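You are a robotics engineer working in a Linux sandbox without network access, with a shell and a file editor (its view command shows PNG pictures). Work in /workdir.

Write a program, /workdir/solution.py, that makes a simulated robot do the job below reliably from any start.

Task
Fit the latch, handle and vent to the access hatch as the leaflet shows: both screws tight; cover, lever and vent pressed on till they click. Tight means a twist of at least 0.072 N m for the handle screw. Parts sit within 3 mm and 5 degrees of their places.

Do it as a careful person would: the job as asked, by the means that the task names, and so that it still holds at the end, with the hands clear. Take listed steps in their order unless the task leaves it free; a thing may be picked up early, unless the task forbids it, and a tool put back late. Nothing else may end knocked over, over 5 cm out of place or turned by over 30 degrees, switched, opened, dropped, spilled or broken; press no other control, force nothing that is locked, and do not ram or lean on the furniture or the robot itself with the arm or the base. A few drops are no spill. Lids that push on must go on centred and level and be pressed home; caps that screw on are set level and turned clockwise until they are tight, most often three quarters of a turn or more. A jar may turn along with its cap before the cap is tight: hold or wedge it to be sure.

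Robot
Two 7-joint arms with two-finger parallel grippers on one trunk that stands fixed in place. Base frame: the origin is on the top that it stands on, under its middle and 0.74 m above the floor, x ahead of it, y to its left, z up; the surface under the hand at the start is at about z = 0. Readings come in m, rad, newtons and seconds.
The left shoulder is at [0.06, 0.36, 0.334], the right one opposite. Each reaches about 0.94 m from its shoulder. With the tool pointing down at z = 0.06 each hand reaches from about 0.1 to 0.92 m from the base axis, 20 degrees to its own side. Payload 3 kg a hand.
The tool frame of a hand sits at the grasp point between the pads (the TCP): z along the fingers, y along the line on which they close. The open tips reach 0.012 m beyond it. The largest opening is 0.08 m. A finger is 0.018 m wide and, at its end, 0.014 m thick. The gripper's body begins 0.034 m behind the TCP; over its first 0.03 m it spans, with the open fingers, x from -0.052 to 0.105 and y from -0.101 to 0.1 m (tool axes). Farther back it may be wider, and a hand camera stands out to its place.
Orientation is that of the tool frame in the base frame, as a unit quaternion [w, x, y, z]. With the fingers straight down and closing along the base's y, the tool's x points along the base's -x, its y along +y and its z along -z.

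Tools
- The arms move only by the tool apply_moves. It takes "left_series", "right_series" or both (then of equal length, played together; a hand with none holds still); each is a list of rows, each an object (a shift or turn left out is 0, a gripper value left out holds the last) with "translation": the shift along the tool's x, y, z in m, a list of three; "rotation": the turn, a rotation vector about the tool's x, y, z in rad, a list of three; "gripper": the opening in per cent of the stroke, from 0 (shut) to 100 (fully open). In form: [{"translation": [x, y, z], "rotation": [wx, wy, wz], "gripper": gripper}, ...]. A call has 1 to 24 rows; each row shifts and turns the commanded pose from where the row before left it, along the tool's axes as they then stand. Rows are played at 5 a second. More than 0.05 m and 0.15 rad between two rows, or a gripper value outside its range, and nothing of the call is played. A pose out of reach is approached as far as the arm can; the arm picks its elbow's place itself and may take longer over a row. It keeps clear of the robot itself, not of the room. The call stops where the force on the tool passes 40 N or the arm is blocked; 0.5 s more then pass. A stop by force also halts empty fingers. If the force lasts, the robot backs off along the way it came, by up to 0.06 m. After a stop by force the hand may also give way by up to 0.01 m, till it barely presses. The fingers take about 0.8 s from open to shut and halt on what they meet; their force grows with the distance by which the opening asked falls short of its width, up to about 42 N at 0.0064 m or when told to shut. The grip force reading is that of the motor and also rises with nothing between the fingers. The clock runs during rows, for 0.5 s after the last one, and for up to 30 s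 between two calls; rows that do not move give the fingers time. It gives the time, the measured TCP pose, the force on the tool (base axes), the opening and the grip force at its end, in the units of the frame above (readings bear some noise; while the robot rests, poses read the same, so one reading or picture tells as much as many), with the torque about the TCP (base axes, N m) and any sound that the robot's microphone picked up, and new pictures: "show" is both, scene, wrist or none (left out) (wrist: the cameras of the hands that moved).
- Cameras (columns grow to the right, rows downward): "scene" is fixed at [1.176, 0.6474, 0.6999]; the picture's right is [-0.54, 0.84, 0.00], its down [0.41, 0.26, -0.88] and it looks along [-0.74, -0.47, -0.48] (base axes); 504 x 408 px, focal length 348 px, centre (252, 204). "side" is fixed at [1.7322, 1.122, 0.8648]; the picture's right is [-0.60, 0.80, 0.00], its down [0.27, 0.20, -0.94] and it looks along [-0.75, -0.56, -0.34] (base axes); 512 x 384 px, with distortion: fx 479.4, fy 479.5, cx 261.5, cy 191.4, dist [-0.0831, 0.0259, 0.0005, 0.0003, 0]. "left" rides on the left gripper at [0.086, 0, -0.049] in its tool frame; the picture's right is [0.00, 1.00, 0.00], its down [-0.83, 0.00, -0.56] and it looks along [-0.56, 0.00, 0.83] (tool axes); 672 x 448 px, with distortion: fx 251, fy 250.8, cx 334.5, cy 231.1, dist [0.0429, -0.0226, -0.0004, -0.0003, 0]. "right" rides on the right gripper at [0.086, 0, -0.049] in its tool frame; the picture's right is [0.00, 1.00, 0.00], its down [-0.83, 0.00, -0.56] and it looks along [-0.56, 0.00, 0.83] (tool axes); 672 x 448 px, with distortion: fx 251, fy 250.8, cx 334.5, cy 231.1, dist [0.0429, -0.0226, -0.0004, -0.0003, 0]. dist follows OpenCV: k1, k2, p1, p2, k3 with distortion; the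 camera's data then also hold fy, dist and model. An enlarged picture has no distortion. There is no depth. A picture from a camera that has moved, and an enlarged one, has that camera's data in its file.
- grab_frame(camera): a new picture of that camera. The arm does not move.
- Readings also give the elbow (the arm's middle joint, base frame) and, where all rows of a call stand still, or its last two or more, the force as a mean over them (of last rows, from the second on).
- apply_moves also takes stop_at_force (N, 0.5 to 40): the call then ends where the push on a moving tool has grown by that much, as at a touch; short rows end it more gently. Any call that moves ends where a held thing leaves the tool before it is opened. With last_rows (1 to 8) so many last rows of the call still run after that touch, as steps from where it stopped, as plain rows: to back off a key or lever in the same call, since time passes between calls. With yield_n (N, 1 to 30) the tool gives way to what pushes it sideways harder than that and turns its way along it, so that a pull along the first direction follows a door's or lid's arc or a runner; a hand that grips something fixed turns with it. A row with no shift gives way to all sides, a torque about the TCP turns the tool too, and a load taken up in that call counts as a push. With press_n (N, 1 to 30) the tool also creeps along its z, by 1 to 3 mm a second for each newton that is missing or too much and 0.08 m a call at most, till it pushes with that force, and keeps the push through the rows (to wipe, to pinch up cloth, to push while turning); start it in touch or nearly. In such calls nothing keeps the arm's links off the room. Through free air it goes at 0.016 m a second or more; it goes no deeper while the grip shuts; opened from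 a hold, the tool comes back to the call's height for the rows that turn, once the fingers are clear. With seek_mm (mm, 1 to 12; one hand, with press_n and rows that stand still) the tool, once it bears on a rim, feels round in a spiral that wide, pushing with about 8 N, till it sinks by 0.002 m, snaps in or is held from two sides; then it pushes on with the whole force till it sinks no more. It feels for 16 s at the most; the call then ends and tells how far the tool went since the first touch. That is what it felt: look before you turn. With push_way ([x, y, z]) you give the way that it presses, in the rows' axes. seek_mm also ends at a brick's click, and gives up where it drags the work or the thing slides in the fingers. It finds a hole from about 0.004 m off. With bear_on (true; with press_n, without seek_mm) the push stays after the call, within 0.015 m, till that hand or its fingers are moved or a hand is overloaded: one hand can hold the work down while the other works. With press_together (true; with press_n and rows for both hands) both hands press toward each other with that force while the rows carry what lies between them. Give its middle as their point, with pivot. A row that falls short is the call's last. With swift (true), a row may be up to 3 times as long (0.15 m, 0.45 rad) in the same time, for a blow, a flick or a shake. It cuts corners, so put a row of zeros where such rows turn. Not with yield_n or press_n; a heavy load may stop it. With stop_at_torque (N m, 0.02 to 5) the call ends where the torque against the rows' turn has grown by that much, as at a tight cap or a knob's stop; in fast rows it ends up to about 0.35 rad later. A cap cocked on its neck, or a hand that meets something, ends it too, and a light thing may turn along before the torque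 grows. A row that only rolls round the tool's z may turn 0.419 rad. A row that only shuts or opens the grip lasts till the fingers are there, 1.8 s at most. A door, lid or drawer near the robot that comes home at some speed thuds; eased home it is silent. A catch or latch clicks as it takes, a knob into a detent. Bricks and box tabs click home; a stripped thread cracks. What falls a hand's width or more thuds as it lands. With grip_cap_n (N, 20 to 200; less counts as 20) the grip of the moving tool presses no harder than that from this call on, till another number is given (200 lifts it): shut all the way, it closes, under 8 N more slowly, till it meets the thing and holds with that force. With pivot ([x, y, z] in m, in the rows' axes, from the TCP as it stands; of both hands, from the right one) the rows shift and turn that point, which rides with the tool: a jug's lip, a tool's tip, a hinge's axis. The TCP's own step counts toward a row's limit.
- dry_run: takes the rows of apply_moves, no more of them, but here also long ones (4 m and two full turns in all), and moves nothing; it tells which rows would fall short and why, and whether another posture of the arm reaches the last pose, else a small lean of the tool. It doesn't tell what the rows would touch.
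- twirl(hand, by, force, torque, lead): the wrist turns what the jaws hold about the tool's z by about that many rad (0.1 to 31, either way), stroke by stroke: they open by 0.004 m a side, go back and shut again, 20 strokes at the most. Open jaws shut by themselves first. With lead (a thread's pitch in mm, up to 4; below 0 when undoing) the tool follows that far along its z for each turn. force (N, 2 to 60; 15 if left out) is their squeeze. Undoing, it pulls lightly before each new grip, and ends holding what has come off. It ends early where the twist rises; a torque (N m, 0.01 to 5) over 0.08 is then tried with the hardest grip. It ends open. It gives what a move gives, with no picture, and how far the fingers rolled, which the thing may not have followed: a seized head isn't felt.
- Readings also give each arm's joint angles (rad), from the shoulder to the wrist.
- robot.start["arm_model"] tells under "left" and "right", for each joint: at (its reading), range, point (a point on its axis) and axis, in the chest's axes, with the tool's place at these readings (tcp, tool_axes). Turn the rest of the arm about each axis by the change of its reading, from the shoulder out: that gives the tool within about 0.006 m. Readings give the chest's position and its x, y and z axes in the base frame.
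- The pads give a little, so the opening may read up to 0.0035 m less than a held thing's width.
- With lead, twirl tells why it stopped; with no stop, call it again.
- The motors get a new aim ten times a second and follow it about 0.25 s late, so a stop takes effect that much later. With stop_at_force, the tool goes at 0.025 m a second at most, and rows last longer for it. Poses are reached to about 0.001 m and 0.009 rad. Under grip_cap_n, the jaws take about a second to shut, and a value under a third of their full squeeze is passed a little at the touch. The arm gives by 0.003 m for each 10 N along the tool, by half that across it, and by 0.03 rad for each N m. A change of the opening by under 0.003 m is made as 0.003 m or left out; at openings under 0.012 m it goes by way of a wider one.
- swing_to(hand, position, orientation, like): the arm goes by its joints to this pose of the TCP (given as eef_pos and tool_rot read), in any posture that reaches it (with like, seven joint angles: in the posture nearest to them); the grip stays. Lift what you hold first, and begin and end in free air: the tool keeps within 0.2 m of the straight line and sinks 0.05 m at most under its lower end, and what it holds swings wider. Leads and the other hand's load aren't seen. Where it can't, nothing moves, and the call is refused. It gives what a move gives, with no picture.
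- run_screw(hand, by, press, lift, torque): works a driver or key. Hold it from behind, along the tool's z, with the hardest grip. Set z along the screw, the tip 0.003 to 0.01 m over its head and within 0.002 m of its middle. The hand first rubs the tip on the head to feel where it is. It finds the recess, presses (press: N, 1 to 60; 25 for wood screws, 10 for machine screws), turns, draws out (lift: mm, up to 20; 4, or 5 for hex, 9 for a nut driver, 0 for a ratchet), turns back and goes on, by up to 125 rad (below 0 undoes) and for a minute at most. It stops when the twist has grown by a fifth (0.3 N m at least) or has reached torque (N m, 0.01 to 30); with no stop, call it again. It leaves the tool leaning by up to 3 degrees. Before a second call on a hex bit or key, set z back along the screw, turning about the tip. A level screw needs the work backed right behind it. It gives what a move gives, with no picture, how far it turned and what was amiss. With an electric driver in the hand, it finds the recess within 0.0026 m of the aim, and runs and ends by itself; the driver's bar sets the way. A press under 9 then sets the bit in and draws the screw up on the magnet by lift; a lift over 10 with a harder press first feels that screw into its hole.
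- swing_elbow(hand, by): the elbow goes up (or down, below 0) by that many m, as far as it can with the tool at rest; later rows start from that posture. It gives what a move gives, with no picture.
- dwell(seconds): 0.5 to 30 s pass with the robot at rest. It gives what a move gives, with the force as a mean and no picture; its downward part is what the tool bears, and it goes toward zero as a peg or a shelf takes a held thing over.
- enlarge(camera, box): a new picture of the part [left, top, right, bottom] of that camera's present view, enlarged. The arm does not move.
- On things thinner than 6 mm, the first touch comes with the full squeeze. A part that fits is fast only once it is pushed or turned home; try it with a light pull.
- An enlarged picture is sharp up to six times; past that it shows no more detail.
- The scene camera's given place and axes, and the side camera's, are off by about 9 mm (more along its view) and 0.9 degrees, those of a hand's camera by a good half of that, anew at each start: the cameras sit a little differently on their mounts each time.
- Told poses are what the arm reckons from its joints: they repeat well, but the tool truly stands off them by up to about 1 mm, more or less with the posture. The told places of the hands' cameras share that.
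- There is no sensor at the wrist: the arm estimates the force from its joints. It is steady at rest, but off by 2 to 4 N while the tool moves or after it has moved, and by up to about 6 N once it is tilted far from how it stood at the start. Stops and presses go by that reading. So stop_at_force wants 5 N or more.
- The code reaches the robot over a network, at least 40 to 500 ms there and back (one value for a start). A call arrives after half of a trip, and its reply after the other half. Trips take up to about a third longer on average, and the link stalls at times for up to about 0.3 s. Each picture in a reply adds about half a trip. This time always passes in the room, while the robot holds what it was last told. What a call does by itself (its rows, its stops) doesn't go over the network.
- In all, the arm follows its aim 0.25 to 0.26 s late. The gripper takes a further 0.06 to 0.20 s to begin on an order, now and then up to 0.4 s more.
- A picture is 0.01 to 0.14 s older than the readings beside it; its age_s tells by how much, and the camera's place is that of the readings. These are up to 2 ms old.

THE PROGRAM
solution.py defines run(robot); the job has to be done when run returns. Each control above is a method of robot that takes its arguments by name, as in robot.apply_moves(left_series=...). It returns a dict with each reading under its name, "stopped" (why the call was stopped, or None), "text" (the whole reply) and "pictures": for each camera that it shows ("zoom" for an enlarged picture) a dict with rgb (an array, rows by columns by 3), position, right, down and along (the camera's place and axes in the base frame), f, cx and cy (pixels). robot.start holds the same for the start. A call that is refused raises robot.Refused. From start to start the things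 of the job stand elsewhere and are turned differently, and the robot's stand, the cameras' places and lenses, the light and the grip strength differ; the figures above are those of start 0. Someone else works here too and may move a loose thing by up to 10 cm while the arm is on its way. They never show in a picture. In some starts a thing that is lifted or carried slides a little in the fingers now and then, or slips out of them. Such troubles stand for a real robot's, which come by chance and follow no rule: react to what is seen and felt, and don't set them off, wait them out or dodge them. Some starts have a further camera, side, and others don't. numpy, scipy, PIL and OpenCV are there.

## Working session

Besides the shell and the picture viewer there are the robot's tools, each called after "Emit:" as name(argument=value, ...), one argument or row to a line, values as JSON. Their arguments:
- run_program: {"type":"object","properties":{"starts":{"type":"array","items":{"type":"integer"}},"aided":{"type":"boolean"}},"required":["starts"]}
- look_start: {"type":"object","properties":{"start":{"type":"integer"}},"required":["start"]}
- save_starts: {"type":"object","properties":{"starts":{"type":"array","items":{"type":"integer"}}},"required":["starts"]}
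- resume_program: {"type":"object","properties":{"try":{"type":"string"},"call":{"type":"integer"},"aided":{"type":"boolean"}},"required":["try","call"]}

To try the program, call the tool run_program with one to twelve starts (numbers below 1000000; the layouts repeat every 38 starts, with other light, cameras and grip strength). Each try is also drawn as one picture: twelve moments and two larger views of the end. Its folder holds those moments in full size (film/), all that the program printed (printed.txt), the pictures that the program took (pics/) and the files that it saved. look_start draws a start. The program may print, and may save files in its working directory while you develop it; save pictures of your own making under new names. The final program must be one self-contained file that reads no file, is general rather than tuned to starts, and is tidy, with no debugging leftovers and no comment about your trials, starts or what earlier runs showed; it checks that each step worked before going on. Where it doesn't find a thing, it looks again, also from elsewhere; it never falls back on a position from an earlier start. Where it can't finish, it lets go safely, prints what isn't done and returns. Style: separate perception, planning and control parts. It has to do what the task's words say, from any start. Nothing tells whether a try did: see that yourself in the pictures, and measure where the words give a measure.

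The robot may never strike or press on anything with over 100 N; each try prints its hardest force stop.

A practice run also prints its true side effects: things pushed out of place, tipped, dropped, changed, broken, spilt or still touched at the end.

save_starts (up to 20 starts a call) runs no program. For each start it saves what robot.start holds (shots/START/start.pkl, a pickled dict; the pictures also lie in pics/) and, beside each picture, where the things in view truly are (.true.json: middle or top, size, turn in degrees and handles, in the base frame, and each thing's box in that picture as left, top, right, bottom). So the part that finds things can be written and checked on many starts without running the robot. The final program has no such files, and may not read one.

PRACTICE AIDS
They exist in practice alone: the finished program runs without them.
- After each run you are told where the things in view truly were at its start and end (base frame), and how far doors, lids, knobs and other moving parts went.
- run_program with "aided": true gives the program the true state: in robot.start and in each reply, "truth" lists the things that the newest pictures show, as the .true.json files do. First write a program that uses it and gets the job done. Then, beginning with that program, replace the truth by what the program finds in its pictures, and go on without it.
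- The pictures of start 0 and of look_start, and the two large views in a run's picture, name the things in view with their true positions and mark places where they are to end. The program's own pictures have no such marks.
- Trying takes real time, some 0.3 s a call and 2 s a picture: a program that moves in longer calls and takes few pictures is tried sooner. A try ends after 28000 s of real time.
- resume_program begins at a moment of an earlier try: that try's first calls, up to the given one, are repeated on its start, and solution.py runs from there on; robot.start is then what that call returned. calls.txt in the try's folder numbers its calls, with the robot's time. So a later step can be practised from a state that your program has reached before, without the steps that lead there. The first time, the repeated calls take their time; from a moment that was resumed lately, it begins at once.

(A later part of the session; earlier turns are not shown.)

```bash
cd /workdir/src; cat j_job.py
```

```text
# ======================================================================================
# The job
# ======================================================================================

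# How many millimetres short of home a part may be, and how many degrees askew: once it has entered
# its seat and only has to be pushed on, and when it is fitted. A screw is fitted when it stands in its hole.
ENTERED = {LATCH: (35, 7), SPINDLE: (5, 7), CASSETTE: (11, 25), PLATE: (1.5, 4), SCREW: (8, 6.5),
           COVER: (5, 7), LEVER: (12, 7), VENT: (8, 10)}
FITTED = {**ENTERED, LATCH: (1.5, 5), CASSETTE: (2.5, 8), COVER: (1.5, 3), LEVER: (2, 4), VENT: (1.5, 3)}
SCREWED_DOWN = {SCREW: (2.5, 12)}


class Job:
    ATTEMPTS = 10
    SNAP_FORCES = (20, 31, 37)
    SCREW_TORQUE = 0.12
    # How many millimetres aside a part is aimed, try by try.
    AIMS = np.array([(0, 0), (0, 0), (0.9, 0), (-0.9, 0), (0, 0.9), (0, -0.9), (1.3, 1.3), (-1.3, -1.3), (1.3, -1.3), (-1.3, 1.3)])
    # For the parts that the fingertips press: the height to press at, and the opening to do it with.
    PRESSED = {CASSETTE: (11.5 * MM, 17 * MM), COVER: (14.8 * MM, 30 * MM), VENT: (20.7 * MM, 20 * MM)}

    def __init__(self, robot):
        self.robot, self.world = robot, World()
        self.pair = [Handling(Hand(robot, side, self.world)) for side in ("right", "left")]
        self.handling = self.pair[0]
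        self.cramps = 0

    @property
    def hand(self):
        return self.handling.hand

    @property
    def sight(self):
        return self.handling.sight

    def steps(self):
        fitting = [(f"fit the {part.name}", functools.partial(self.fit, part)) for part in self.world.parts]
        cover = [part.kind for part in self.world.parts].index(COVER)
        return [("find the hatch and the parts", self.get_ready), *fitting[:cover],
                ("tighten the screws", self.tighten_screws), *fitting[cover:]]

    def get_ready(self):
        world = self.world
        world.bench = look_for_bench([handling.hand for handling in self.pair[::-1]])
        world.driver.pose = world.bench @ DRIVER_IN_HOLDER
        poses = [world.bench @ frame((x, y, 0.25), downward(0)) for x in (0, 0.25, 0.5) for y in (0, 0.1, 0.2)]
        self.pair.sort(key=lambda handling: sum(len(handling.hand.arm.postures(pose)) > 0 for pose in poses))
        idle, self.handling = self.pair
        idle.rest()
        self.sight.survey()

    # Sharing the work between the hands

    def roles(self):
        """The helping and the working hand. They swap after every second time that the work was cramped."""
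        return self.pair[::-1] if self.cramps // 2 % 2 else self.pair

    def use(self, handling):
        if handling is not self.handling:
            self.handling.rest()
            self.handling = handling
        if not self.sight.is_calibrated:
            self.sight.calibrate()

    def give_driver(self, holder):
        """Sees to it that the driver is in that hand, or else in its holder."""
        for handling in self.pair:
            if handling.held is self.world.driver and handling is not holder:
                self.use(handling)
                self.return_driver()
        if holder is not None and holder.held is not self.world.driver:
            self.use(holder)
            self.take_driver()

    def arrange_for_fitting(self):
        """Where the work was cramped, the helping hand holds the tall driver out of the way."""
        helper, worker = self.roles()
        self.give_driver(helper if self.cramps % 2 or helper.held is self.world.driver else None)
        self.use(worker)

    # Fitting a part

    def fit(self, part):
        self.arrange_for_fitting()
        kind, pose = part.kind, self.look_at_seat(part)
        is_there = self.sits(part, pose, ENTERED)
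        if kind in (COVER, LEVER, VENT) and (kind is LEVER or part.presses > 1) and not self.has_snapped():
            is_there = False
        if not is_there and not any(self.deliver(part) for _ in range(5)):
            raise Trouble(f"the {part.name} can't be held the right way")
        if kind is LATCH:
            self.push_latch(part)
        elif kind in (COVER, VENT) or kind is CASSETTE and is_there and not self.sits(part, pose, FITTED):
            self.press(part)
        self.check(part)

    def has_snapped(self):
        return "snap" in self.world.sounds or "click" in self.world.sounds

    def sits(self, part, pose, limits):
        """Whether a part at that pose is in its seat, within the limits."""
        if pose is None:
            return False
        aside, out, angle = misfit(self.world, part, pose)
        return aside < 2.2 * MM and out < limits[part.kind][0] * MM and angle < limits[part.kind][1] * DEG

    def look_at_seat(self, part):
        """The pose of a part that may be at its seat, if it is seen there."""
        if part.taken_from is None or self.handling.held is part or not may_be_at_seat(self.world, part):
            return None
        part.pose = self.sight.inspect(part)
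        part.last_place = place_of(self.world.hatch.pose @ part.seat.home) if part.pose is None else None
        return part.pose

    def deliver(self, part):
        """Brings a part to its seat and lets go. Tells False if that takes a new plan or another grip."""
        hand, reach = self.hand, self.handling.fetch(part)
        self.world.sounds, part.presses = "", 0
        try:
            self.insert(part, reach)
        except Slid:
            hand.get_clear()
            return False
        is_lever = part.kind is LEVER
        if is_lever and holds_neck(inverse(hand.load[1])) and self.sits(part, hand.pose @ hand.load[1], ENTERED):
            self.snap_on(self.world.hatch.pose @ part.seat.home @ inverse(hand.load[1]))
        self.handling.let_go(reach.opening, [inverse(reach.tool) @ pose for pose in reach.out])
        return not is_lever or self.has_snapped()

    def align(self, part):
        """Measures the part in the fingers, and the seat from the same place."""
        world = self.world
        seat = apply(release_pose(world, part), part.kind.corners).mean(0)
        size = (-0.035, 0.035) if part.kind is SCREW else (-0.055, 0.055)
        self.sight.measure_load(part)
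        picture = self.hand.zoom(level_points(frame(seat * (1, 1, 0)), size, size, HATCH_TOP))
        self.sight.refit_hatch([picture], seat, anchor_of(world, part))

    def insert(self, part, reach):
        """Brings the held part into its seat. After a miss it looks again and aims a little aside."""
        hand, world = self.hand, self.world
        reach = reach._replace(held=hand.load[1])
        goal = inverse(world.hatch.pose) @ reach.tool @ reach.held
        way = world.hatch.pose[:3, :3] @ part.seat.way
        across = axes_from(way, EY if abs(way[2]) else EZ)[:, :2] * MM

        def aim():
            self.align(part)
            tool = world.hatch.pose @ goal @ inverse(hand.load[1])
            if not still_serves(hand, part, reach, tool):
                raise Slid(f"the {part.name} has slid in the fingers")
            end = moved(tool, across @ self.AIMS[part.misses % len(self.AIMS)])
            hand.glide(moved(end, -way))
            return moved(end, -way), end

        hand.go(*reach.over[::-1], reach.tool, *reach.out, without=[part])
        aim()
        for _ in self.AIMS:
            (start, end), held = aim(), hand.load[1]
            is_in = hand.feel_along(end, step=3 * MM) < 1.5 * MM or self.sits(part, hand.pose @ held, ENTERED)
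            if is_in and part.kind is SCREW:
                # A screw that misses its hole swings in the fingers without any force to speak of.
                hand.glide(start, step=4 * MM)
                self.sight.measure_load(part)
                is_in = not has_shifted(SCREW, held, hand.load[1], 3 * MM) and hand.feel_along(end, step=3 * MM) < 1.5 * MM
            if is_in:
                return
            part.misses += 1
            hand.glide(start, step=8 * MM)
        raise Trouble(f"the {part.name} does not go into its seat")

    def push_latch(self, latch):
        """Pushes the latch home by its faceplate, with a finger on either side of the bolt."""
        hand, world = self.hand, self.world
        home = world.hatch.pose @ latch.seat.home
        out = max((inverse(home) @ latch.pose)[1, 3], 0) + 8 * MM
        hand.set_opening(24 * MM)
        ends = [home @ frame((0, 69 * MM, 13.5 * MM), downward(yaw)) for yaw in (90 * DEG, -90 * DEG)]
        paths = [[moved(end, home[:3, 1] * out + EZ * 0.05), moved(end, home[:3, 1] * out), end] for end in ends]
        above, before, end = hand.go_to_any(cheapest(hand.space(without=[latch]), hand.joints, [(0, p) for p in paths], 2))
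        if hand.feel_along(before) < 2 * MM:
            hand.feel_along(end, step=3 * MM)
            latch.pose = home
        hand.glide(before, above)

    def snap_on(self, tool):
        """Pushes down past a pose of the tool, harder each time, till a part is heard to snap on."""
        for force in self.SNAP_FORCES:
            self.hand.glide(moved(tool, -EZ * 20 * MM), step=1.2 * MM, stop_at_force=force)
            if self.has_snapped():
                break
        self.hand.glide(self.hand.pose)

    def press(self, part):
        """Presses a part down with the fingertips, one of them on its highest side."""
        hand, world = self.hand, self.world
        height, opening = self.PRESSED[part.kind]
        top = world.hatch.pose @ part.seat.home @ shift(z=height + Grasps.TIP)
        hand.set_opening(opening)
        tools = [frame(place_of(top), downward(yaw_of(top) + yaw)) for yaw in np.arange(12) * 30 * DEG]
        room = hand.space(without=[part]).hand_gaps([moved(tool, EZ * 3 * MM) for tool in tools])
        options = [(10 * abs(tool[:3, 0] @ part.pose[:3, 2]), [moved(tool, EZ * 0.05), tool])
                   for tool, gap in zip(tools, room) if gap > 0.5 * MM]
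        above, tool = hand.go_to_any(cheapest(hand.space(without=[part]), hand.joints, options, 3))
        part.presses += 1
        if part.kind is CASSETTE:
            hand.feel_along(tool, step=2 * MM)
        elif hand.feel_along(moved(tool, EZ * 2 * MM)) < 12 * MM:
            self.snap_on(tool)
        hand.glide(above)
        part.pose = seated_like(world, part, part.pose)

    def check(self, part):
        """Looks whether the part is at home in its seat."""
        pose = self.sight.inspect(part)
        if pose is None:
            raise Trouble(f"the {part.name} is not at its seat")
        part.pose = pose
        if not self.sits(part, pose, FITTED):
            aside, out, angle = misfit(self.world, part, pose)
            raise Trouble(f"the {part.name} is {aside / MM:.1f} mm beside its seat, {out / MM:.1f} mm out of it "
                          f"and {angle / DEG:.0f} degrees askew")
        if part.kind in (COVER, LEVER, VENT) and not self.has_snapped():
            raise Trouble(f"the {part.name} was not heard to snap on")
        part.pose, part.fitted = pose if part.kind is SCREW else seated_like(self.world, part, pose), True

    # The screws

    def tighten_screws(self):
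        """Drives each screw home, puts the driver back, and looks whether the heads are down."""
        screws = [part for part in self.world.parts if part.kind is SCREW]
        for screw in screws:
            if not screw.fitted:
                self.fit(screw)
        for screw in screws:
            if not screw.is_tight:
                self.drive(screw)
        self.give_driver(None)
        for screw in screws:
            pose = self.look_at_seat(screw)
            screw.fitted, screw.is_tight = self.sits(screw, pose, ENTERED), screw.is_tight and self.sits(screw, pose, SCREWED_DOWN)
        if not all(screw.is_tight for screw in screws):
            raise Trouble("a screw is not tight")

    def take_driver(self):
        hand, driver = self.hand, self.world.driver
        upright = self.world.bench @ DRIVER_IN_HOLDER
        points = apply(upright, DRIVER.corners)
        pictures = self.sight.views(points[points[:, 2] > 0.08], 0.22, 45 * DEG, 2, without=[driver])
        fit = self.sight.match(driver, pictures, [upright @ turn(EZ, yaw * DEG) for yaw in range(-80, 81, 20)],
                               spread(2, 2, 0.5, 2, 2, 8), 4 * MM, 2)
        if fit.score < 0.55:
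            raise Trouble("the driver is not in its holder")
        driver.pose = fit.pose
        from_behind = grasps_of(DRIVER).poses[:, 2, 2] < -0.999
        transfer = best_transfer(Access(hand, DRIVER, driver.pose, 20 * MM, [driver], -0.08 * EZ, wanted=from_behind))
        if not transfer:
            raise Cramped("the hand can't get at the driver")
        self.handling.take(driver, transfer[1])

    def drive(self, screw):
        """Sets the bit over a screw and runs it in, till the twist rises with the head down."""
        worker = self.roles()[1]
        self.give_driver(worker)
        self.use(worker)
        hand, world, driver = self.hand, self.world, self.world.driver

        def tool_at(yaw, height):
            return flat(*apply(screw.pose, SCREW_TOP) + EZ * height, yaw) @ inverse(hand.load[1])

        head, solids = apply(screw.pose, SCREW.corners), world.solids([screw])
        options = []
        for yaw in np.arange(12) * 30 * DEG:
            poses = [tool_at(yaw, 0.04), tool_at(yaw, -0.015)]
            if hand.space().hand_gaps(poses).min() > 15 * MM:
                options.append((3 * hidden(head, place_of(poses[1] @ hand.TOLD_MOUNT), solids).mean(), poses))
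        above = hand.go_to_any(cheapest(hand.space(), hand.joints, options, 3))[0]
        yaw = yaw_of(above @ hand.load[1])
        for height in (25 * MM, 14 * MM):
            self.sight.measure_load(driver)
            hand.glide(tool_at(yaw, height))
            if not self.sight.glance(screw, spread(1.5, 1.5, 0.3, 1, 1, 0), 0.55):
                hand.glide(above)
                screw.fitted = False
                raise Trouble(f"the {screw.name} is not where it was")
        hand.glide(tool_at(yaw, 5 * MM))
        reply = hand.read(self.robot.run_screw(hand=hand.side, by=120, press=10, lift=4, torque=self.SCREW_TORQUE))
        hand.aim, head_down = hand.pose, apply(world.hatch.pose @ screw.seat.home, SCREW_TOP)
        is_down = place_of(hand.pose @ hand.load[1])[2] < head_down[2] - 1.5 * MM
        hand.glide(moved(hand.pose, EZ * 0.045))
        # The hatch may have turned along in the end.
        self.sight.locate_hatch()
        screw.is_tight = "twist has grown" in (reply["stopped"] or "") and is_down
        screw.fitted = screw.is_tight
        if not screw.is_tight:
            raise Trouble(f"the {screw.name} did not get tight")
        screw.pose = seated_like(world, screw, screw.pose)

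    def return_driver(self):
        hand, world, driver = self.hand, self.world, self.world.driver
        self.sight.measure_load(driver)
        for yaw in (0, 12, -12, 22, -22, 45, -45, 90, -90, 135, -135, 180):
            upright = DRIVER_IN_HOLDER @ turn(EZ, yaw * DEG)
            transfer = plan_leaving(hand, driver, world.bench @ upright, -0.072 * EZ)
            if transfer:
                break
        else:
            raise Trouble("the driver can't be got to its holder")
        reach = transfer[1]
        hand.go(*reach.over[::-1], reach.tool, *reach.out, without=[driver])
        for x, y in 2 * MM * self.AIMS:
            self.sight.measure_load(driver)
            tool = world.bench @ shift(x, y) @ upright @ inverse(hand.load[1])
            hand.glide(moved(tool, EZ * 0.072))
            if hand.feel_along(tool) < 4 * MM:
                return self.handling.let_go(reach.opening, [inverse(reach.tool) @ pose for pose in reach.out])
            hand.glide(moved(tool, EZ * 0.075))
        raise Trouble("the driver does not go into its holder")

    # Going on after trouble

    def recover(self, attempt):
        """Gets the hand clear and brings what is known up to date, more thoroughly every other time."""
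        hand, handling = self.hand, self.handling
        handling.note_drop()
        hand.get_clear()
        if self.world.is_surveyed and self.sight.is_calibrated:
            self.sight.locate_hatch()
            if attempt % 2 and handling.held is None:
                self.sight.review()
            elif attempt % 2 and handling.held is not self.world.driver:
                handling.empty_hand()

    def insist(self, name, step):
        self.world.sounds, self.cramps = "", 0
        for attempt in range(self.ATTEMPTS):
            try:
                if attempt:
                    self.recover(attempt - 1)
                step()
                return True
            except Exception as trouble:
                print(f"Trouble while trying to {name}: {trouble}.")
                if isinstance(trouble, Cramped) or len(self.world.mishaps) > 2:
                    self.cramps += 1
                    self.world.mishaps.clear()
        return False

    def withdraw(self):
        """Leaves both hands empty and clear of everything."""
        self.handling.put_away()
        self.give_driver(None)
        self.hand.get_clear()

    def run(self):
        steps = self.steps()
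        while steps and self.insist(*steps[0]):
            steps.pop(0)
        self.insist("get the hand clear", self.withdraw)
        print("Not done: " + ", ".join(name for name, _ in steps) + "." if steps else "Done.")


def run(robot):
    Job(robot).run()
```

```bash
cd /workdir/src; cat h_sight.py i_handling.py
```

```text
# ======================================================================================
# Control: looking
# ======================================================================================

def look_for_bench(hands):
    """Raises both hands, looks across the bench from there, and gives its rough pose."""
    for hand in hands:
        hand.glide(frame((*hand.pose[:2, 3], 0.46), hand.pose[:3, :3]), step=45 * MM)
    found = [(0.0, None)]
    for aside in (0, 25 * DEG, -25 * DEG, 55 * DEG, -55 * DEG):
        for hand in hands:
            place = place_of(plan_rest(hand))
            yaw = math.atan2(-place[1], 0.5 - place[0]) - aside * np.sign(place[1])
            hand.go(frame(place, downward(yaw, 5 * DEG)))
            picture = hand.wide_picture()
            found += [find_bench(picture, near) for _, near in sorted(yellow_places(picture), key=lambda b: -b[0])[:3]]
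        score, bench = max(found, key=lambda item: item[0])
        if aside and score > 0.14:
            return bench
    raise Trouble("the bench with the driver was not found")


def level_points(pose, xs, ys, z):
    return apply(pose, [(x, y, z) for x in xs for y in ys])


class Sight:
    """Moves the camera of a hand about and keeps the world up to date with what it shows."""

    PATCH = np.array([[-0.2, -0.11], [0.59, 0.31]])
    TILES = ((-0.06, 0.18), (0.19, 0.18), (0.44, 0.18), (0.44, -0.01), (0.19, -0.01), (-0.06, -0.01))
    # The merit of a fit that is believed where a thing is expected, and of one that ends a search.
    SURE, PLAIN = 0.55, 0.7

    def __init__(self, hand):
        self.hand, self.world = hand, hand.world
        self.is_calibrated = False

    def views(self, points, distance, slant, count=1, earlier=(), without=(), margin=12 * MM, azimuth=None):
        """Pictures of the points from so many sides."""
        pictures = []
        self.hand.open_wide()
        for _ in range(count):
            eyes = [place_of(picture.pose) for picture in (*earlier, *pictures)]
            self.hand.go_to_any(plan_views(self.hand, points, distance, slant, eyes, azimuth, without))
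            pictures.append(self.hand.zoom(points, margin))
        return pictures

    def match(self, thing, pictures, poses, pose_spread, reach, restarts=0, pivot=None):
        shape = PLATE_IN_RECESS if thing.kind is PLATE and thing.fitted else thing.kind.shape
        return best_fit(pictures, shape, poses, pose_spread, reach, self.world.solids([thing]), restarts, pivot)

    # The whole bench

    def tile_view(self, x, y, earlier):
        """A picture of one tile of the bench. A later one makes a point of what the earlier ones missed."""
        points = level_points(self.world.bench, x + np.linspace(-0.125, 0.125, 9), y + np.linspace(-0.095, 0.095, 7), 4 * MM)
        fixed = self.world.solids(self.world.parts)
        points = points[Solids(fixed + SURROUNDINGS.placed(self.world.bench)).distances(points).min(-1) > 0]
        if len(points) < 4:
            return []
        missed = [points[hidden(points, place_of(picture.pose), fixed)] for picture in earlier]
        try:
            return self.views(np.vstack([points] + 3 * missed), 0.33, (20 if earlier else 12) * DEG, 1, earlier)
        except Unreachable:
            return []

    def scan(self, earlier=None):
        """One more picture of each tile, added to its earlier ones."""
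        return [before + self.tile_view(*tile, before) for tile, before in zip(self.TILES, earlier or [[]] * 6)]

    def survey(self):
        """Finds the hatch, the error of the camera's mount, the exact place of the holders, and the parts."""
        world, spindle = self.world, next(part for part in self.world.parts if part.kind is SPINDLE)
        tiles = self.scan()
        world.hatch.pose = find_hatch(sum(tiles, []), world.bench, self.PATCH, world.shapes()).pose
        tiles = self.scan(tiles)
        far = sum(tiles, [])
        self.calibrate(far)
        world.bench = refine_bench(far, world.bench, [(HATCH.shape, world.hatch.pose)]).pose
        world.driver.pose, spindle.pose = world.bench @ DRIVER_IN_HOLDER, world.bench @ SPINDLE_IN_HOLDER
        world.is_surveyed = True
        self.list_parts(far)

    def list_parts(self, pictures):
        """Finds the parts whose places are not known, the plainest first."""
        order = (VENT, COVER, PLATE, LATCH, CASSETTE, LEVER, SPINDLE, SCREW)
        for part in sorted((part for part in self.world.parts if part.pose is None), key=lambda p: order.index(p.kind)):
            fits = self.candidates(part, pictures, self.PATCH, False)
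            part.pose = fits[0].pose if fits and fits[0].merit > 0.4 else None

    def review(self):
        """Looks over the whole bench again, for things that are no longer where they were."""
        pictures = sum(self.scan(self.scan()), [])
        for part in self.world.loose():
            fit = self.match(part, pictures, [part.pose], LYING_SPREAD, 3 * MM)
            if fit.score < 0.35 and part.kind is not SPINDLE:
                part.pose = None
        self.list_parts(pictures)

    # The hatch

    def hatch_views(self, count):
        top = level_points(self.world.hatch.pose, (-0.125, 0.125), (-0.095, 0.095), HATCH_TOP)
        return self.views(top, 0.3 if self.hand.load is None else 0.2, 20 * DEG, count, margin=0.06)

    def calibrate(self, far=()):
        """Finds the error of the camera's mount, by the hatch as it is seen from afar and from close by."""
        world, pose = self.world, self.world.hatch.pose
        riders = [solid for part in world.riders() for solid in part.kind.shape.placed(part.pose)]
        detail = (level_points(pose @ VENT_AXIS, (-0.03, 0.065), (-0.075, 0.03), HATCH_TOP) if riders
                  else level_points(pose @ SPINDLE_AXIS, (-0.035, 0.035), (-0.035, 0.057), HATCH_TOP))
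        fit = fit_mount(far or self.hatch_views(5), self.views(detail, 0.16, 35 * DEG, 3), self.hand.mount, pose, riders)
        if fit.score < 0.6:
            raise Trouble("the hatch was not found")
        world.move_hatch(fit.pose)
        self.is_calibrated = True

    def locate_hatch(self):
        """Checks the hatch's pose from above, and searches for it where it has gone."""
        world, hatch, pictures = self.world, self.world.hatch, self.hatch_views(2)
        fit = self.match(hatch, pictures, [hatch.pose], spread(4, 4, 0, 0, 0, 2), 6 * MM, 8)
        for attempt in range(3):
            if fit.score > 0.75:
                break
            pictures += sum(self.scan(), []) if attempt else []
            pose = find_hatch(pictures, world.bench, self.PATCH, world.shapes([hatch, *world.parts])).pose
            blockers = world.solids([hatch, *world.parts]) + [
                solid for part in world.riders() for solid in part.kind.shape.placed(pose @ inverse(hatch.pose) @ part.pose)]
            fit = best_fit(pictures, HATCH.shape, [pose, hatch.pose], spread(4, 4, 0, 0, 0, 2), 6 * MM, blockers, 6)
        if fit.score < 0.55:
            raise Trouble("the hatch was not found")
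        world.move_hatch(fit.pose)

    def refit_hatch(self, pictures, near, anchor=None):
        """Corrects the hatch's pose by what close pictures show around a place, of it or of a part on it."""
        hatch = self.world.hatch
        anchor = anchor or hatch
        fit = self.match(anchor, pictures, [anchor.pose], spread(1.5, 1.5, 0, 0, 0, 0.3), 3 * MM, 6, frame(near))
        if fit.count > 20:
            if fit.score < 0.5:
                raise Trouble(f"the {anchor.name} is not where it was")
            self.world.move_hatch(fit.pose @ inverse(anchor.pose) @ hatch.pose)

    # Loose parts

    def candidates(self, part, pictures, patch, thorough):
        world = self.world
        solids = Solids(world.solids([part]))

        def is_free(height):
            return lambda places: solids.distances(places + (height + 4 * MM) * EZ).min(-1) > 3 * MM

        def on_hatch(places):
            inside = is_inside(False, np.array([0.125, 0.095, 1]), apply(inverse(world.hatch.pose), places))
            return inside & is_free(HATCH_TOP)(places)

        levels = [(0.0, (lambda places: np.ones(len(places), bool)) if part.kind is LEVER else is_free(0.0))]
        if part.taken_from is not None:
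            levels.append((HATCH_TOP, on_hatch))
        return search_part(part.kind, pictures, world.bench, patch, world.shapes([part]), levels, thorough)

    def confirm(self, part, pose):
        """Looks closely at a place where the part may be, and gives the best fit there."""
        kind, part.pose = part.kind, pose
        is_standing = kind is SPINDLE and abs(pose[2, 2]) > 0.9
        pictures = self.views(apply(pose, kind.corners), 0.14 + kind.radius, 28 * DEG, 2, without=[part])
        rests = [] if kind is LEVER or is_standing else resting_like(self.world, kind, pose)
        fits = [self.match(part, pictures, rests, LYING_SPREAD, 4 * MM, 3)] if rests else []
        if kind is LEVER and is_on_spindle(self.world, pose):
            rests = [drooping_like(self.world, pose)]
            fits = [self.match(part, pictures, rests, DROOPING_SPREAD, 3 * MM, 4, rests[0])]
            fits[0].merit += 0.1
        if not fits or fits[0].merit < self.PLAIN:
            fits.append(self.match(part, pictures, [pose], STANDING_SPREAD if is_standing else 0.6 * PROPPED_SPREAD,
                                   4 * MM, 8))
            fits[-1].merit -= 0.08 * bool(rests)
        part.pose = None
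        return max(fits, key=lambda fit: fit.merit)

    def search(self, part, pictures, patch):
        """Looks closely at the likeliest places that pictures of a patch show, and gives the fits there."""
        tried = []
        for thorough in (False, True):
            for fit in self.candidates(part, pictures, patch, thorough)[:3]:
                if fit.merit > 0.4 and all(has_shifted(part.kind, fit.pose, pose, 6 * MM) for pose in tried):
                    tried.append(fit.pose)
                    with contextlib.suppress(Unreachable):
                        yield self.confirm(part, fit.pose)
                    part.pose = None

    def locate(self, part):
        """Finds a part: where it was, else around there, else anywhere on the bench."""
        world, best = self.world, None
        if part.pose is not None:
            part.last_place = part.middle if part.last_place is None else part.last_place
            best = self.confirm(part, part.pose)
            if best.merit > self.SURE:
                part.pose, part.last_place = best.pose, None
                return
        for wide in (False, True, True)[part.last_place is None:]:
            if wide:
                self.locate_hatch()
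                pictures, patch = sum(self.scan(self.scan()), []), self.PATCH
            else:
                x, y, _ = apply(inverse(world.bench), part.last_place)
                patch = np.clip([(x - 0.13, y - 0.13), (x + 0.13, y + 0.13)], *self.PATCH)
                pictures = self.views(level_points(world.bench, *np.linspace(*patch, 6).T, 0.02), 0.3, 18 * DEG, 3)
            for fit in self.search(part, pictures, patch):
                best = fit if best is None or fit.merit > best.merit else best
                if best.merit > self.PLAIN:
                    break
            if best is not None and best.merit > (self.SURE if wide else self.PLAIN):
                part.pose, part.last_place = best.pose, None
                return
        raise Trouble(f"the {part.name} was not found")

    def glance(self, thing, pose_spread, least=0.45):
        """Corrects a thing's pose by one picture from where the hand is. Tells False if it is seen to be gone."""
        picture = self.hand.zoom(apply(thing.pose, thing.kind.corners), 8 * MM)
        fit = self.match(thing, [picture], [thing.pose], pose_spread, 3 * MM, 2)
        if abs(fit.state[2]) > 1.5 * MM:
            fit = self.match(thing, [picture], [thing.pose], pose_spread * (3, 3, 1, 1, 1, 1), 3 * MM, 2)
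        if fit.share > 0.3 and fit.score > least:
            thing.pose = fit.pose
        return fit.share <= 0.3 or fit.score > least

    # What the hand holds

    def measure_load(self, thing, guesses=()):
        """Measures how a thing sits between the fingers."""
        hand, (kind, held) = self.hand, self.hand.load
        picture = hand.zoom(apply(hand.pose @ held, kind.corners), 10 * MM, is_of_load=True)
        poses = [hand.pose @ guess for guess in (held, *guesses)]
        if kind is SCREW:
            fit = fit_held_screw(picture, poses, hand.pose[:3, 1], self.world.solids())
        else:
            fit = self.match(thing, [picture], poses, NUDGED_SPREAD if guesses else HELD_SPREAD[kind], 2.5 * MM, 4, hand.pose)
            if fit.score < 0.7:
                slid = self.match(thing, [picture], poses, SLID_SPREAD, 6 * MM, 24, hand.pose)
                fit = slid if slid.score > fit.score + 0.1 else fit
        if fit.score < 0.4:
            raise Trouble(f"the {thing.name} does not sit in the fingers as it should")
        hand.load = kind, inverse(hand.pose) @ fit.pose

    # What has been fitted

    def inspect(self, part):
        """Looks at a part that was left at its seat. Gives its pose there, or None if it is not there."""
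        world, kind = self.world, part.kind
        guess = world.hatch.pose @ part.seat.home if part.pose is None else part.pose
        home = seated_like(world, part, guess)
        points = apply(home, kind.corners)
        points = points[points[:, 2] > 0.05] if kind is not LATCH else points[kind.corners[:, 1] > 0.05]
        azimuths = [yaw_of(home) + turned * DEG for turned in (60, 120)] if kind is LATCH else [None, None]
        tall = [] if kind is not SCREW else [other for other in world.parts if other.kind is SPINDLE]
        ignored = [thing for thing in (world.hatch, *world.riders())[kind is LATCH:] if thing not in tall]
        pictures = []
        for azimuth in azimuths:
            pictures += self.views(points, 0.13 + kind.radius, (45 if kind is LATCH else 32) * DEG, 1, pictures,
                                   ignored, 25 * MM, azimuth)
        before, part.pose = part.pose, home
        try:
            self.refit_hatch(pictures, points.mean(0), world.hatch if kind is COVER else anchor_of(world, part))
        finally:
            home, part.pose = part.pose, before
        fits = fits_at_seat(kind, pictures, home, guess, world.solids([part, world.hatch] if kind is CASSETTE else [part]))
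        fits = [fit for fit in fits if misfit(world, part, fit.pose)[1] > -2.2 * MM]
        return max(fits, key=lambda fit: fit.merit).pose if fits else None


# ======================================================================================
# Control: taking, putting down and making room
# ======================================================================================

class Handling:
    """Moves things about with one hand."""

    FIRM, GENTLE = 200, 25

    def __init__(self, hand):
        self.hand, self.sight, self.world = hand, Sight(hand), hand.world
        self.held = None

    def take(self, thing, reach):
        """Takes a thing and measures how it is held. Till it is gripped, the reach counts as one to avoid."""
        hand, kind, planned = self.hand, thing.kind, thing.pose
        if not hand.open_wide(reach.out[-1]):
            hand.set_opening(reach.opening)
        self.world.mishaps.append(reach.tool)
        hand.go(*reach.out[::-1], reach.tool, *reach.over, without=[thing])
        if not self.sight.glance(thing, GLANCE_SPREAD):
            raise Trouble(f"the {thing.name} is not where it was")
        correction = thing.pose @ inverse(planned)
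        way_in = [correction @ pose for pose in (*reach.out[::-1], reach.tool)]
        hand.set_opening(reach.opening)
        if hand.feel_along(*way_in[1:]) > 2 * MM:
            hand.glide(*way_in[-2::-1])
            raise Trouble(f"the fingers met something on their way to the {thing.name}")
        hand.grip(self.GENTLE if kind in (COVER, VENT) else self.FIRM)
        if hand.opening < max(0.5 * grasps_of(kind).widths[reach.grasp] - 3 * MM, 1 * MM):
            hand.set_opening(reach.opening)
            hand.glide(*way_in[-2::-1])
            raise Trouble(f"the fingers missed the {thing.name}")
        self.world.mishaps.pop()
        unturned = inverse(hand.pose) @ thing.pose
        unturned[1, 3] -= apply(unturned, place_of(inverse(reach.held)))[1]
        thing.taken_from, thing.pose = thing.pose, None
        self.held, hand.load = thing, (kind, reach.held)
        tool = way_in[-1]
        if kind is LEVER and is_on_spindle(self.world, thing.taken_from):
            # Askew, the lever would take the spindle along.
            tool = flat(*place_of(thing.taken_from), yaw_of(thing.taken_from)) @ inverse(reach.held)
            hand.glide(tool, step=4 * MM)
        hand.glide(*(moved(tool, place_of(pose) - place_of(reach.tool)) for pose in reach.over), step=8 * MM)
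        self.sight.measure_load(thing, [blend(reach.held, unturned, share) for share in (0.5, 1)] if reach.is_nudged else ())

    def let_go(self, opening, way_out):
        """Opens the fingers and leaves by a way that is given as seen from the tool."""
        hand, thing, tool = self.hand, self.held, self.hand.aim
        thing.pose = hand.pose @ hand.load[1]
        self.held = hand.load = None
        hand.set_opening(opening)
        hand.glide(*(tool @ pose for pose in way_out), step=8 * MM)

    def put_down(self, places, anyhow=False):
        """Leaves the held part at the best of the places, or wherever it first touches there. Tells if it did."""
        hand, part = self.hand, self.held
        for _ in range(3):
            reaches = plan_putting(hand, part, places)
            if not reaches:
                break
            reach, held = reaches[0], hand.load[1]
            hand.go(*reach.over[::-1], reach.tool, *reach.out, without=[part])
            if not anyhow:
                self.sight.measure_load(part)
                if has_shifted(part.kind, held, hand.load[1], 2.5 * MM):
                    continue
            hand.glide(reach.over[0])
            if hand.feel_along(reach.tool) < 4 * MM or anyhow:
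                self.let_go(reach.opening, [inverse(reach.tool) @ pose for pose in reach.out])
                return True
            hand.glide(*reach.over)
            places = [place for place in places if np.linalg.norm(place[1][:2, 3] - (reach.tool @ held)[:2, 3]) > 0.03]
        return False

    def empty_hand(self):
        """Gets rid of the held part, even if it is not known just how it sits in the fingers."""
        hand, part = self.hand, self.held
        places = [(0, pose) for pose in stopovers(self.world, part)]
        places += [(1 + rank, pose) for rank, pose in parking_places(self.world, part, [])]
        with contextlib.suppress(Trouble):
            if self.put_down(places, True) or self.put_down([(cost, as_held(hand, pose)) for cost, pose in places], True):
                return
        if not self.note_drop():
            hand.feel_along(frame((*hand.aim[:2, 3], 0), hand.aim[:3, :3]))
            self.let_go(min(hand.opening + 6 * MM, hand.FULL_OPENING), [inverse(hand.aim) @ moved(hand.aim, EZ * 0.06)])

    def put_away(self):
        """Lifts the hand into free air, without any part in it."""
        self.note_drop()
        self.hand.get_clear()
        if self.held in self.world.parts:
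            self.empty_hand()
            self.hand.get_clear()

    def rest(self):
        """Takes the hand out of the other one's way. It keeps the driver if it holds it."""
        self.put_away()
        self.hand.go(self.hand.space().lifted(plan_rest(self.hand)))

    def note_drop(self):
        """Tells whether the held thing has left the fingers, and if so, notes where to look for it."""
        hand, thing = self.hand, self.held
        if thing is None or hand.load is not None:
            return False
        self.held, thing.last_place = None, place_of(hand.pose)
        likely = [thing.taken_from] + ([self.world.hatch.pose @ thing.seat.home] if thing.seat else [])
        thing.pose = next((pose for pose in likely if np.linalg.norm((place_of(pose) - thing.last_place)[:2]) < 0.03), None)
        return True

    def park(self, part, keep_out):
        """Moves a loose part out of the way, if it can be reached, and tells whether it could."""
        self.sight.locate(part)
        places = list(parking_places(self.world, part, keep_out))
        reach = plan_fetch(self.hand, part, lambda: places)
        if reach:
            self.take(part, reach)
            if not self.put_down(places):
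                self.empty_hand()
        return bool(reach)

    def drag_hatch(self, goal):
        """Slides the hatch over the bench by one of its walls, in as many strokes as that takes."""
        hand, world, lift = self.hand, self.world, EZ * 45 * MM
        for stroke in range(5):
            distance, angle = difference(world.hatch.pose, goal)
            if distance + 0.12 * angle < (8 + 3 * stroke) * MM:
                return
            planned = world.hatch.pose
            drag = plan_drag(hand, hatch_path(planned, goal))
            if not drag and stroke:
                return
            if not drag:
                raise Trouble("the hatch could not be slid to where it is needed")
            tools, opening, posture = drag
            hand.set_opening(opening)
            hand.go(moved(tools[0], lift), posture=posture)
            around = level_points(frame((*tools[0][:2, 3], 0)), (-0.065, 0.065), (-0.065, 0.065), HATCH_TOP)
            self.sight.refit_hatch([hand.zoom(around)], place_of(tools[0]))
            grasp = inverse(planned) @ tools[0]
            if hand.feel_along(world.hatch.pose @ grasp) < 2 * MM:
                hand.grip(self.FIRM)
                hand.glide(*tools[1:], step=5 * MM)
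                world.move_hatch(flat(*(hand.pose @ inverse(grasp))[:2, 3], 0, yaw_of(hand.pose @ inverse(grasp))))
                hand.set_opening(opening)
            hand.glide(moved(hand.pose, lift), step=8 * MM)
            self.sight.locate_hatch()

    def move_hatch(self, wishes=()):
        for path, in_the_way, keep_out in itertools.islice(plan_hatch_move(self.hand, wishes), 4):
            if all(self.park(part, keep_out) for part in in_the_way):
                return self.drag_hatch(path[-1])
        raise Cramped("there is no room to move the hatch")

    def make_way(self, part, at_seat):
        """Moves what keeps the hand from a part, or from its seat."""
        hand, world = self.hand, self.world
        others = [other for other in world.loose() if other is not part]
        if at_seat:
            accesses, movable = [seat_accesses(hand, part, others)[0][1]], others
        elif part in world.riders():
            accesses, movable = sources(hand, part, others), others
        else:
            accesses, movable = sources(hand, part, [world.hatch, *world.riders(), *others]), [world.hatch, *others]
        rooms = [swept_by(reach, part.kind) for reach in some_reaches(accesses)]
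        options = [(room, blockers_of(room, movable)) for room in rooms]
        for room, blockers in sorted(options, key=lambda option: len(option[1]) + 2 * (world.hatch in option[1]))[:4]:
            if blockers == [world.hatch]:
                return self.move_hatch([room for room, blockers in options if blockers == [world.hatch]])
            if blockers and all(self.park(other, room) for other in blockers if other is not world.hatch):
                return
        raise Cramped(f"the hand can't get at the {part.name}" + "'s seat" * at_seat)

    def fetch(self, part):
        """Gets the part into the hand in a way that lets it go to its seat, and gives the reach there."""
        hand, world = self.hand, self.world
        for _ in range(9):
            if self.held is None:
                if not leaves_seats_free(world, world.hatch.pose[None]).all():
                    self.move_hatch()
                self.sight.locate(part)
            seat = Choice(seat_accesses(hand, part))
            stops = functools.cache(functools.partial(rank_stopovers, hand, part, seat))
            if self.held is None:
                is_open = bool(best_transfer(seat))
                reach = is_open and plan_fetch(hand, part, stops, seat)
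                if not reach:
                    self.make_way(part, at_seat=not is_open)
                    continue
                self.take(part, reach)
            delivery = plan_delivery(hand, part)
            if delivery:
                return delivery
            if not self.put_down(stops()):
                self.empty_hand()
        raise Trouble(f"the {part.name} could not be got into the right grip")
```

```bash
cd /workdir/src; cat e_planning.py
```

```text
# ======================================================================================
# Planning: clearance and routes
# ======================================================================================

class Trouble(Exception):
    """A step did not work as it was planned."""


class Unreachable(Trouble):
    """The arm has no way to where it is wanted."""


class Cramped(Trouble):
    """The working hand has no room, and nothing that it could move would give it any."""


class Slid(Trouble):
    """A part no longer sits in the fingers as the plan has it."""


class Thing:
    """A part with its last known pose, which is None while it is lost or held."""

    def __init__(self, name, kind, pose=None, seat=None):
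        self.name, self.kind, self.pose, self.seat = name, kind, pose, seat
        self.fitted = False
        self.is_tight = False
        self.presses = self.misses = 0
        self.taken_from = None
        self.last_place = None

    @property
    def middle(self):
        return apply(self.pose, self.kind.middle)


class World:
    """What is known about the room."""

    MAST = (False, shift(-0.03, 0, 0.5), np.array([0.11, 0.07, 0.5]))
    UNSEEN = (False, shift(0.85, 0, 0), np.array([0.65, 1.2, 0.37]))
    BENCH_TOP = np.array([[-0.2, -0.1], [0.57, 0.27]])

    def __init__(self):
        self.bench = None
        self.is_surveyed = False
        self.hatch, self.driver = Thing("hatch", HATCH), Thing("driver", DRIVER)
        self.parts = [Thing(seat.name, seat.kind, seat=seat) for seat in SEATS]
        self.things = [self.hatch, self.driver, *self.parts]
        self.arms = {}
        self.sounds = ""
        self.mishaps = []

    def riders(self):
        """The parts that are in or on the hatch."""
        return [part for part in self.parts if part.fitted or part.pose is not None
                and is_inside(False, np.array([0.125, 0.095, 0.2]), apply(inverse(self.hatch.pose), part.middle))]

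    def loose(self):
        return [part for part in self.parts if part.pose is not None and not part.fitted]

    def move_hatch(self, pose):
        for part in self.riders():
            part.pose = rigid(pose @ inverse(self.hatch.pose) @ part.pose)
        self.hatch.pose = rigid(pose)

    def shapes(self, without=()):
        """The holders and the things, each with its pose."""
        fixed = [] if self.bench is None else [(HOLDERS, self.bench), (LEAFLET, self.bench)]
        return fixed + [(t.kind.shape, t.pose) for t in self.things if t.pose is not None and t not in without]

    def solids(self, without=()):
        return [solid for shape, pose in self.shapes(without) for solid in shape.placed(pose)]

    def obstacles(self, side, without=()):
        fixed = [self.UNSEEN] if self.bench is None else SURROUNDINGS.placed(self.bench)
        if self.bench is not None and not self.is_surveyed:
            fixed.append((True, self.bench, np.array([0.06, 0.06, 0.24])))
        others = [solid for other, solids in self.arms.items() if other != side for solid in solids]
        return Solids(fixed + [self.MAST] + others + self.solids(without))

    def overhang(self, points):
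        """How far points lie beyond the edge of the bench."""
        local = apply(inverse(self.bench), points)[..., :2]
        return np.maximum(self.BENCH_TOP[0] - local, local - self.BENCH_TOP[1]).max(-1)


class Solids:
    """Boxes and cylinders, with the distances of other things from them."""

    def __init__(self, placed):
        self.round, self.poses, self.halves = (np.array(column) for column in zip(*placed))
        self.spans = self.extents(slice(None), self.poses[:, :3, :3])

    def distances(self, points):
        axes = self.poses[:, :3, :3]
        local = points @ np.hstack(list(axes)) - np.einsum("oj,oji->oi", self.poses[:, :3, 3], axes).ravel()
        local = np.abs(local).reshape(points.shape[:-1] + (-1, 3))
        local[..., self.round, 0] = np.hypot(local[..., self.round, 0], local[..., self.round, 1])
        local[..., self.round, 1] = 0
        beyond = local - self.halves
        return np.linalg.norm(np.maximum(beyond, 0), axis=-1) + np.minimum(beyond.max(-1), 0)

    def extents(self, index, axes):
        """How far solids reach along axes that are given in their own frames."""
        sizes = np.abs(axes) * self.halves[index, None]
        return sizes[..., 2] + np.where(self.round[index, None], np.hypot(sizes[..., 0], sizes[..., 1]),
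                                        sizes[..., 0] + sizes[..., 1])

    def lowest(self, poses):
        """The height of our lowest point, for each pose that we may be put in."""
        placed = np.asarray(poses)[:, None] @ self.poses
        return (placed[..., 2, 3] - self.extents(slice(None), placed[..., 2:3, :3])[..., 0]).min(1)

    def gaps(self, others, poses, far=0.03, enough=-np.inf):
        """For each pose of the other solids and each of these, at least how far it is from all of ours.

        A pose is not looked at further once one of its gaps is found to be under enough.
        """
        placed = np.asarray(poses)[:, None] @ others.poses
        centres, spans = placed[..., :3, 3], others.extents(slice(None), placed[..., :3, :3])
        gaps = np.full(placed.shape[:2], far)
        for o, pose in enumerate(self.poses):
            offsets = centres - pose[:3, 3]
            n, k = np.nonzero(np.all(np.abs(offsets) - spans - self.spans[o] < gaps[..., None], -1)
                              & (gaps.min(1, keepdims=True) >= enough))
            if not len(n):
                continue
            theirs, offset = placed[n, k, :3, :3].transpose(0, 2, 1) @ pose[:3, :3], offsets[n, k] @ pose[:3, :3]
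            apart = np.full(len(n), -np.inf)
            for axes_of in (self.face_axes, self.edge_axes):
                near = np.nonzero(apart < gaps[n, k])[0]
                if len(near):
                    axes = axes_of(theirs[near], offset[near])
                    along = np.abs(axes @ offset[near, :, None])[..., 0] - self.extents([o], axes)
                    along -= others.extents(k[near], axes @ theirs[near].transpose(0, 2, 1))
                    apart[near] = np.maximum(apart[near], along.max(1))
            gaps[n, k] = np.minimum(gaps[n, k], apart)
        return gaps

    @staticmethod
    def face_axes(theirs, offset):
        radial = unit(offset[:, None] * (1, 1, 0) + 1e-7)
        return np.concatenate([np.broadcast_to(np.eye(3), theirs.shape), theirs, radial], 1)

    @staticmethod
    def edge_axes(theirs, _):
        return unit(np.concatenate([theirs @ skew(axis) for axis in np.eye(3)], 1) + 1e-7)


@functools.lru_cache(maxsize=None)
def hand_solids(millimetres):
    return Solids(hand_shape(millimetres * MM).solids)


class Space:
    """The room that one arm has, with its fingers at some opening and maybe a load between them.

    A load is a kind and its pose in the tool frame.
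    """

    BODY_MARGIN = np.where(np.arange(len(hand_shape(0).solids)) < 8, 0, 2 * MM)
    ARM_MARGIN = 8 * MM
    FOOT_MARGIN = 18 * MM
    FREE = 12 * MM
    CLUTTER = 56 * MM

    def __init__(self, world, arm, opening, load=None, without=()):
        self.world, self.arm, self.load = world, arm, load
        self.obstacles = world.obstacles(arm.side, without)
        self.hand = hand_solids(round(opening / MM))
        self.carried = None if load is None else Solids(load[0].shape.placed(load[1]))

    def hand_gaps(self, poses):
        return (self.obstacles.gaps(self.hand, poses) - self.BODY_MARGIN).min(1)

    def gaps(self, poses):
        """The clearance in free air, which begins above whatever may lie on the bench unnoticed."""
        gaps = np.minimum(self.hand_gaps(poses), self.hand.lowest(poses) - self.CLUTTER)
        if self.load is not None:
            gaps = np.min([gaps, self.obstacles.gaps(self.carried, poses).min(1), self.carried.lowest(poses) - self.CLUTTER], 0)
        return gaps

    def arm_gaps(self, joints):
        """The clearance of the links from the room, and of forearm and hand from the arm's own foot."""
        arm, links = self.arm, self.arm.links(joints)
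        centres, tools = arm.spheres(links), links[:, 7] @ arm.tool
        moving, lower, outer = arm.sphere_links >= 2, arm.sphere_links <= 2, arm.sphere_links >= 5
        room = self.obstacles.distances(centres[:, moving]).min(-1) - arm.radii[moving]
        own = (np.linalg.norm(centres[:, outer, None] - centres[:, None, arm.sphere_links <= 1], axis=-1)
               - arm.radii[outer, None] - arm.radii[arm.sphere_links <= 1])
        in_tool = (centres[:, lower] - tools[:, None, :3, 3]) @ tools[:, :3, :3]
        hand = self.hand.distances(in_tool).min(-1) - arm.radii[lower]
        return np.min([room.min(1) - self.ARM_MARGIN, own.min((1, 2)) - self.FOOT_MARGIN, hand.min(1)], 0)

    def postures(self, *poses):
        """Postures at the first pose from which the arm can glide through the others, and their costs.

        In a glide the arm goes on to whichever posture is nearest.
        """
        later = None
        for index, pose in reversed(list(enumerate(poses))):
            joints = self.arm.postures(pose)
            costs = np.where(self.arm.slack(joints) > 0.02, 0.0, np.inf)
            if later is not None:
                distance, angle = difference(pose, poses[index + 1])
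                nearest = np.linalg.norm(joints[:, None] - later[0], axis=-1).argmin(1)
                is_smooth = np.abs(joints - later[0][nearest]).max(1) < 0.2 + 6 * distance + 1.5 * angle
                costs = np.maximum(costs, np.where(is_smooth, later[1][nearest], np.inf))
            good = np.nonzero(costs < np.inf)[0]
            if len(good):
                gaps = self.arm_gaps(joints[good])
                crowding = np.where(gaps < 0, np.inf, 1.5 * np.maximum(1 - gaps / (20 * MM), 0))
                costs[good] = np.maximum(costs[good], self.arm.strain(joints[good]) + crowding)
            later = joints, costs
            if not np.any(costs < np.inf):
                break
        return joints[costs < np.inf], costs[costs < np.inf]

    def best_posture(self, now, *poses):
        """The best of these postures for an arm that comes from the given one, and its cost."""
        joints, costs = self.postures(*poses)
        if not len(joints):
            return None, np.inf
        costs = costs + 0.3 * np.abs(joints - now).max(1) + 0.1 * np.linalg.norm(joints - now, axis=1)
        return joints[np.argmin(costs)], costs.min()

    def lifted(self, pose, least=0.0):
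        """The pose raised till the hand is in free air, or None."""
        poses = np.array([moved(pose, EZ * height) for height in np.arange(least, least + 0.24, 0.01)])
        free = np.nonzero(self.gaps(poses) > self.FREE + 4 * MM)[0]
        return poses[free[0]] if len(free) else None

    def can_swing(self, a, b):
        shares = np.linspace(0, 1, 3 + int(np.abs(b - a).sum() / 0.06))
        joints = a + shares[:, None] * (b - a)
        tools = self.arm.links(joints)[:, 7] @ self.arm.tool
        places = tools[:, :3, 3]
        line = places[0] + shares[:, None] * (places[-1] - places[0])
        if np.linalg.norm(places - line, axis=1).max() > 0.16 or places[:, 2].min() < line[:, 2].min() - 0.04:
            return False
        if self.load is not None:
            overhang, leans = self.world.overhang(places), np.arccos(-tools[:, 2, 2].clip(-1, 1))
            if overhang.max() > max(overhang[[0, -1]].max() + 5 * MM, -0.04):
                return False
            if leans.max() > leans[[0, -1]].max() + 25 * DEG:
                return False
        for gaps, wanted in ((self.gaps(tools), self.FREE), (self.arm_gaps(joints), 0)):
            if gaps.min() < min(wanted, gaps[0] - 1 * MM):
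                return False
        return True

    def stops_between(self, a, b, random):
        """Postures that a route may pass through, in ever wider batches."""
        ends = [self.arm.forward(a), self.arm.forward(b)]
        for wide in (0, 0, 0.5, 1, 1, 1.5, 1.5):
            batch = []
            for share, height in itertools.product((0, 0.25, 0.5, 0.75, 1), (0.04, 0.12)):
                near = np.clip(a + share * (b - a) + random.normal(0, 0.5 * wide, 7), self.arm.low, self.arm.high)
                pose = self.arm.forward(near)
                pose[:3, 3] = blend(*ends, share)[:3, 3] + random.normal(0, 0.01 + 0.05 * wide, 3)
                pose[2, 3] = max(pose[2, 3], 0.05) + height * (1 + wide)
                pose = self.lifted(pose)
                joints = [] if pose is None else self.postures(pose)[0]
                if len(joints):
                    batch.append(joints[np.argmin(np.linalg.norm(joints - near, axis=1))])
            yield batch

    def route(self, a, b):
        """The postures to swing through from a to b, or None."""
        if self.can_swing(a, b):
            return [b]
        nodes, checked = [a, b], {(0, 1): False}
        for batch in self.stops_between(a, b, np.random.default_rng(1)):
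            nodes += batch
            heights = np.array([self.arm.forward(node)[2, 3] for node in nodes])
            costs = 0.8 + 1.35 * np.abs(np.array(nodes)[:, None] - nodes).max(-1) + (2 if self.load is None else 6) * heights
            while True:
                for edge, passable in checked.items():
                    costs[edge] = costs[edge] if passable else np.inf
                before = csgraph.dijkstra(costs, indices=0, return_predecessors=True)[1]
                if before[1] < 0:
                    break
                chain = [1]
                while chain[0]:
                    chain.insert(0, before[chain[0]])
                for i, j in zip(chain, chain[1:]):
                    if (i, j) not in checked:
                        checked[i, j] = self.can_swing(nodes[i], nodes[j])
                    if not checked[i, j]:
                        break
                else:
                    return [nodes[i] for i in chain[1:]]
        return None
```

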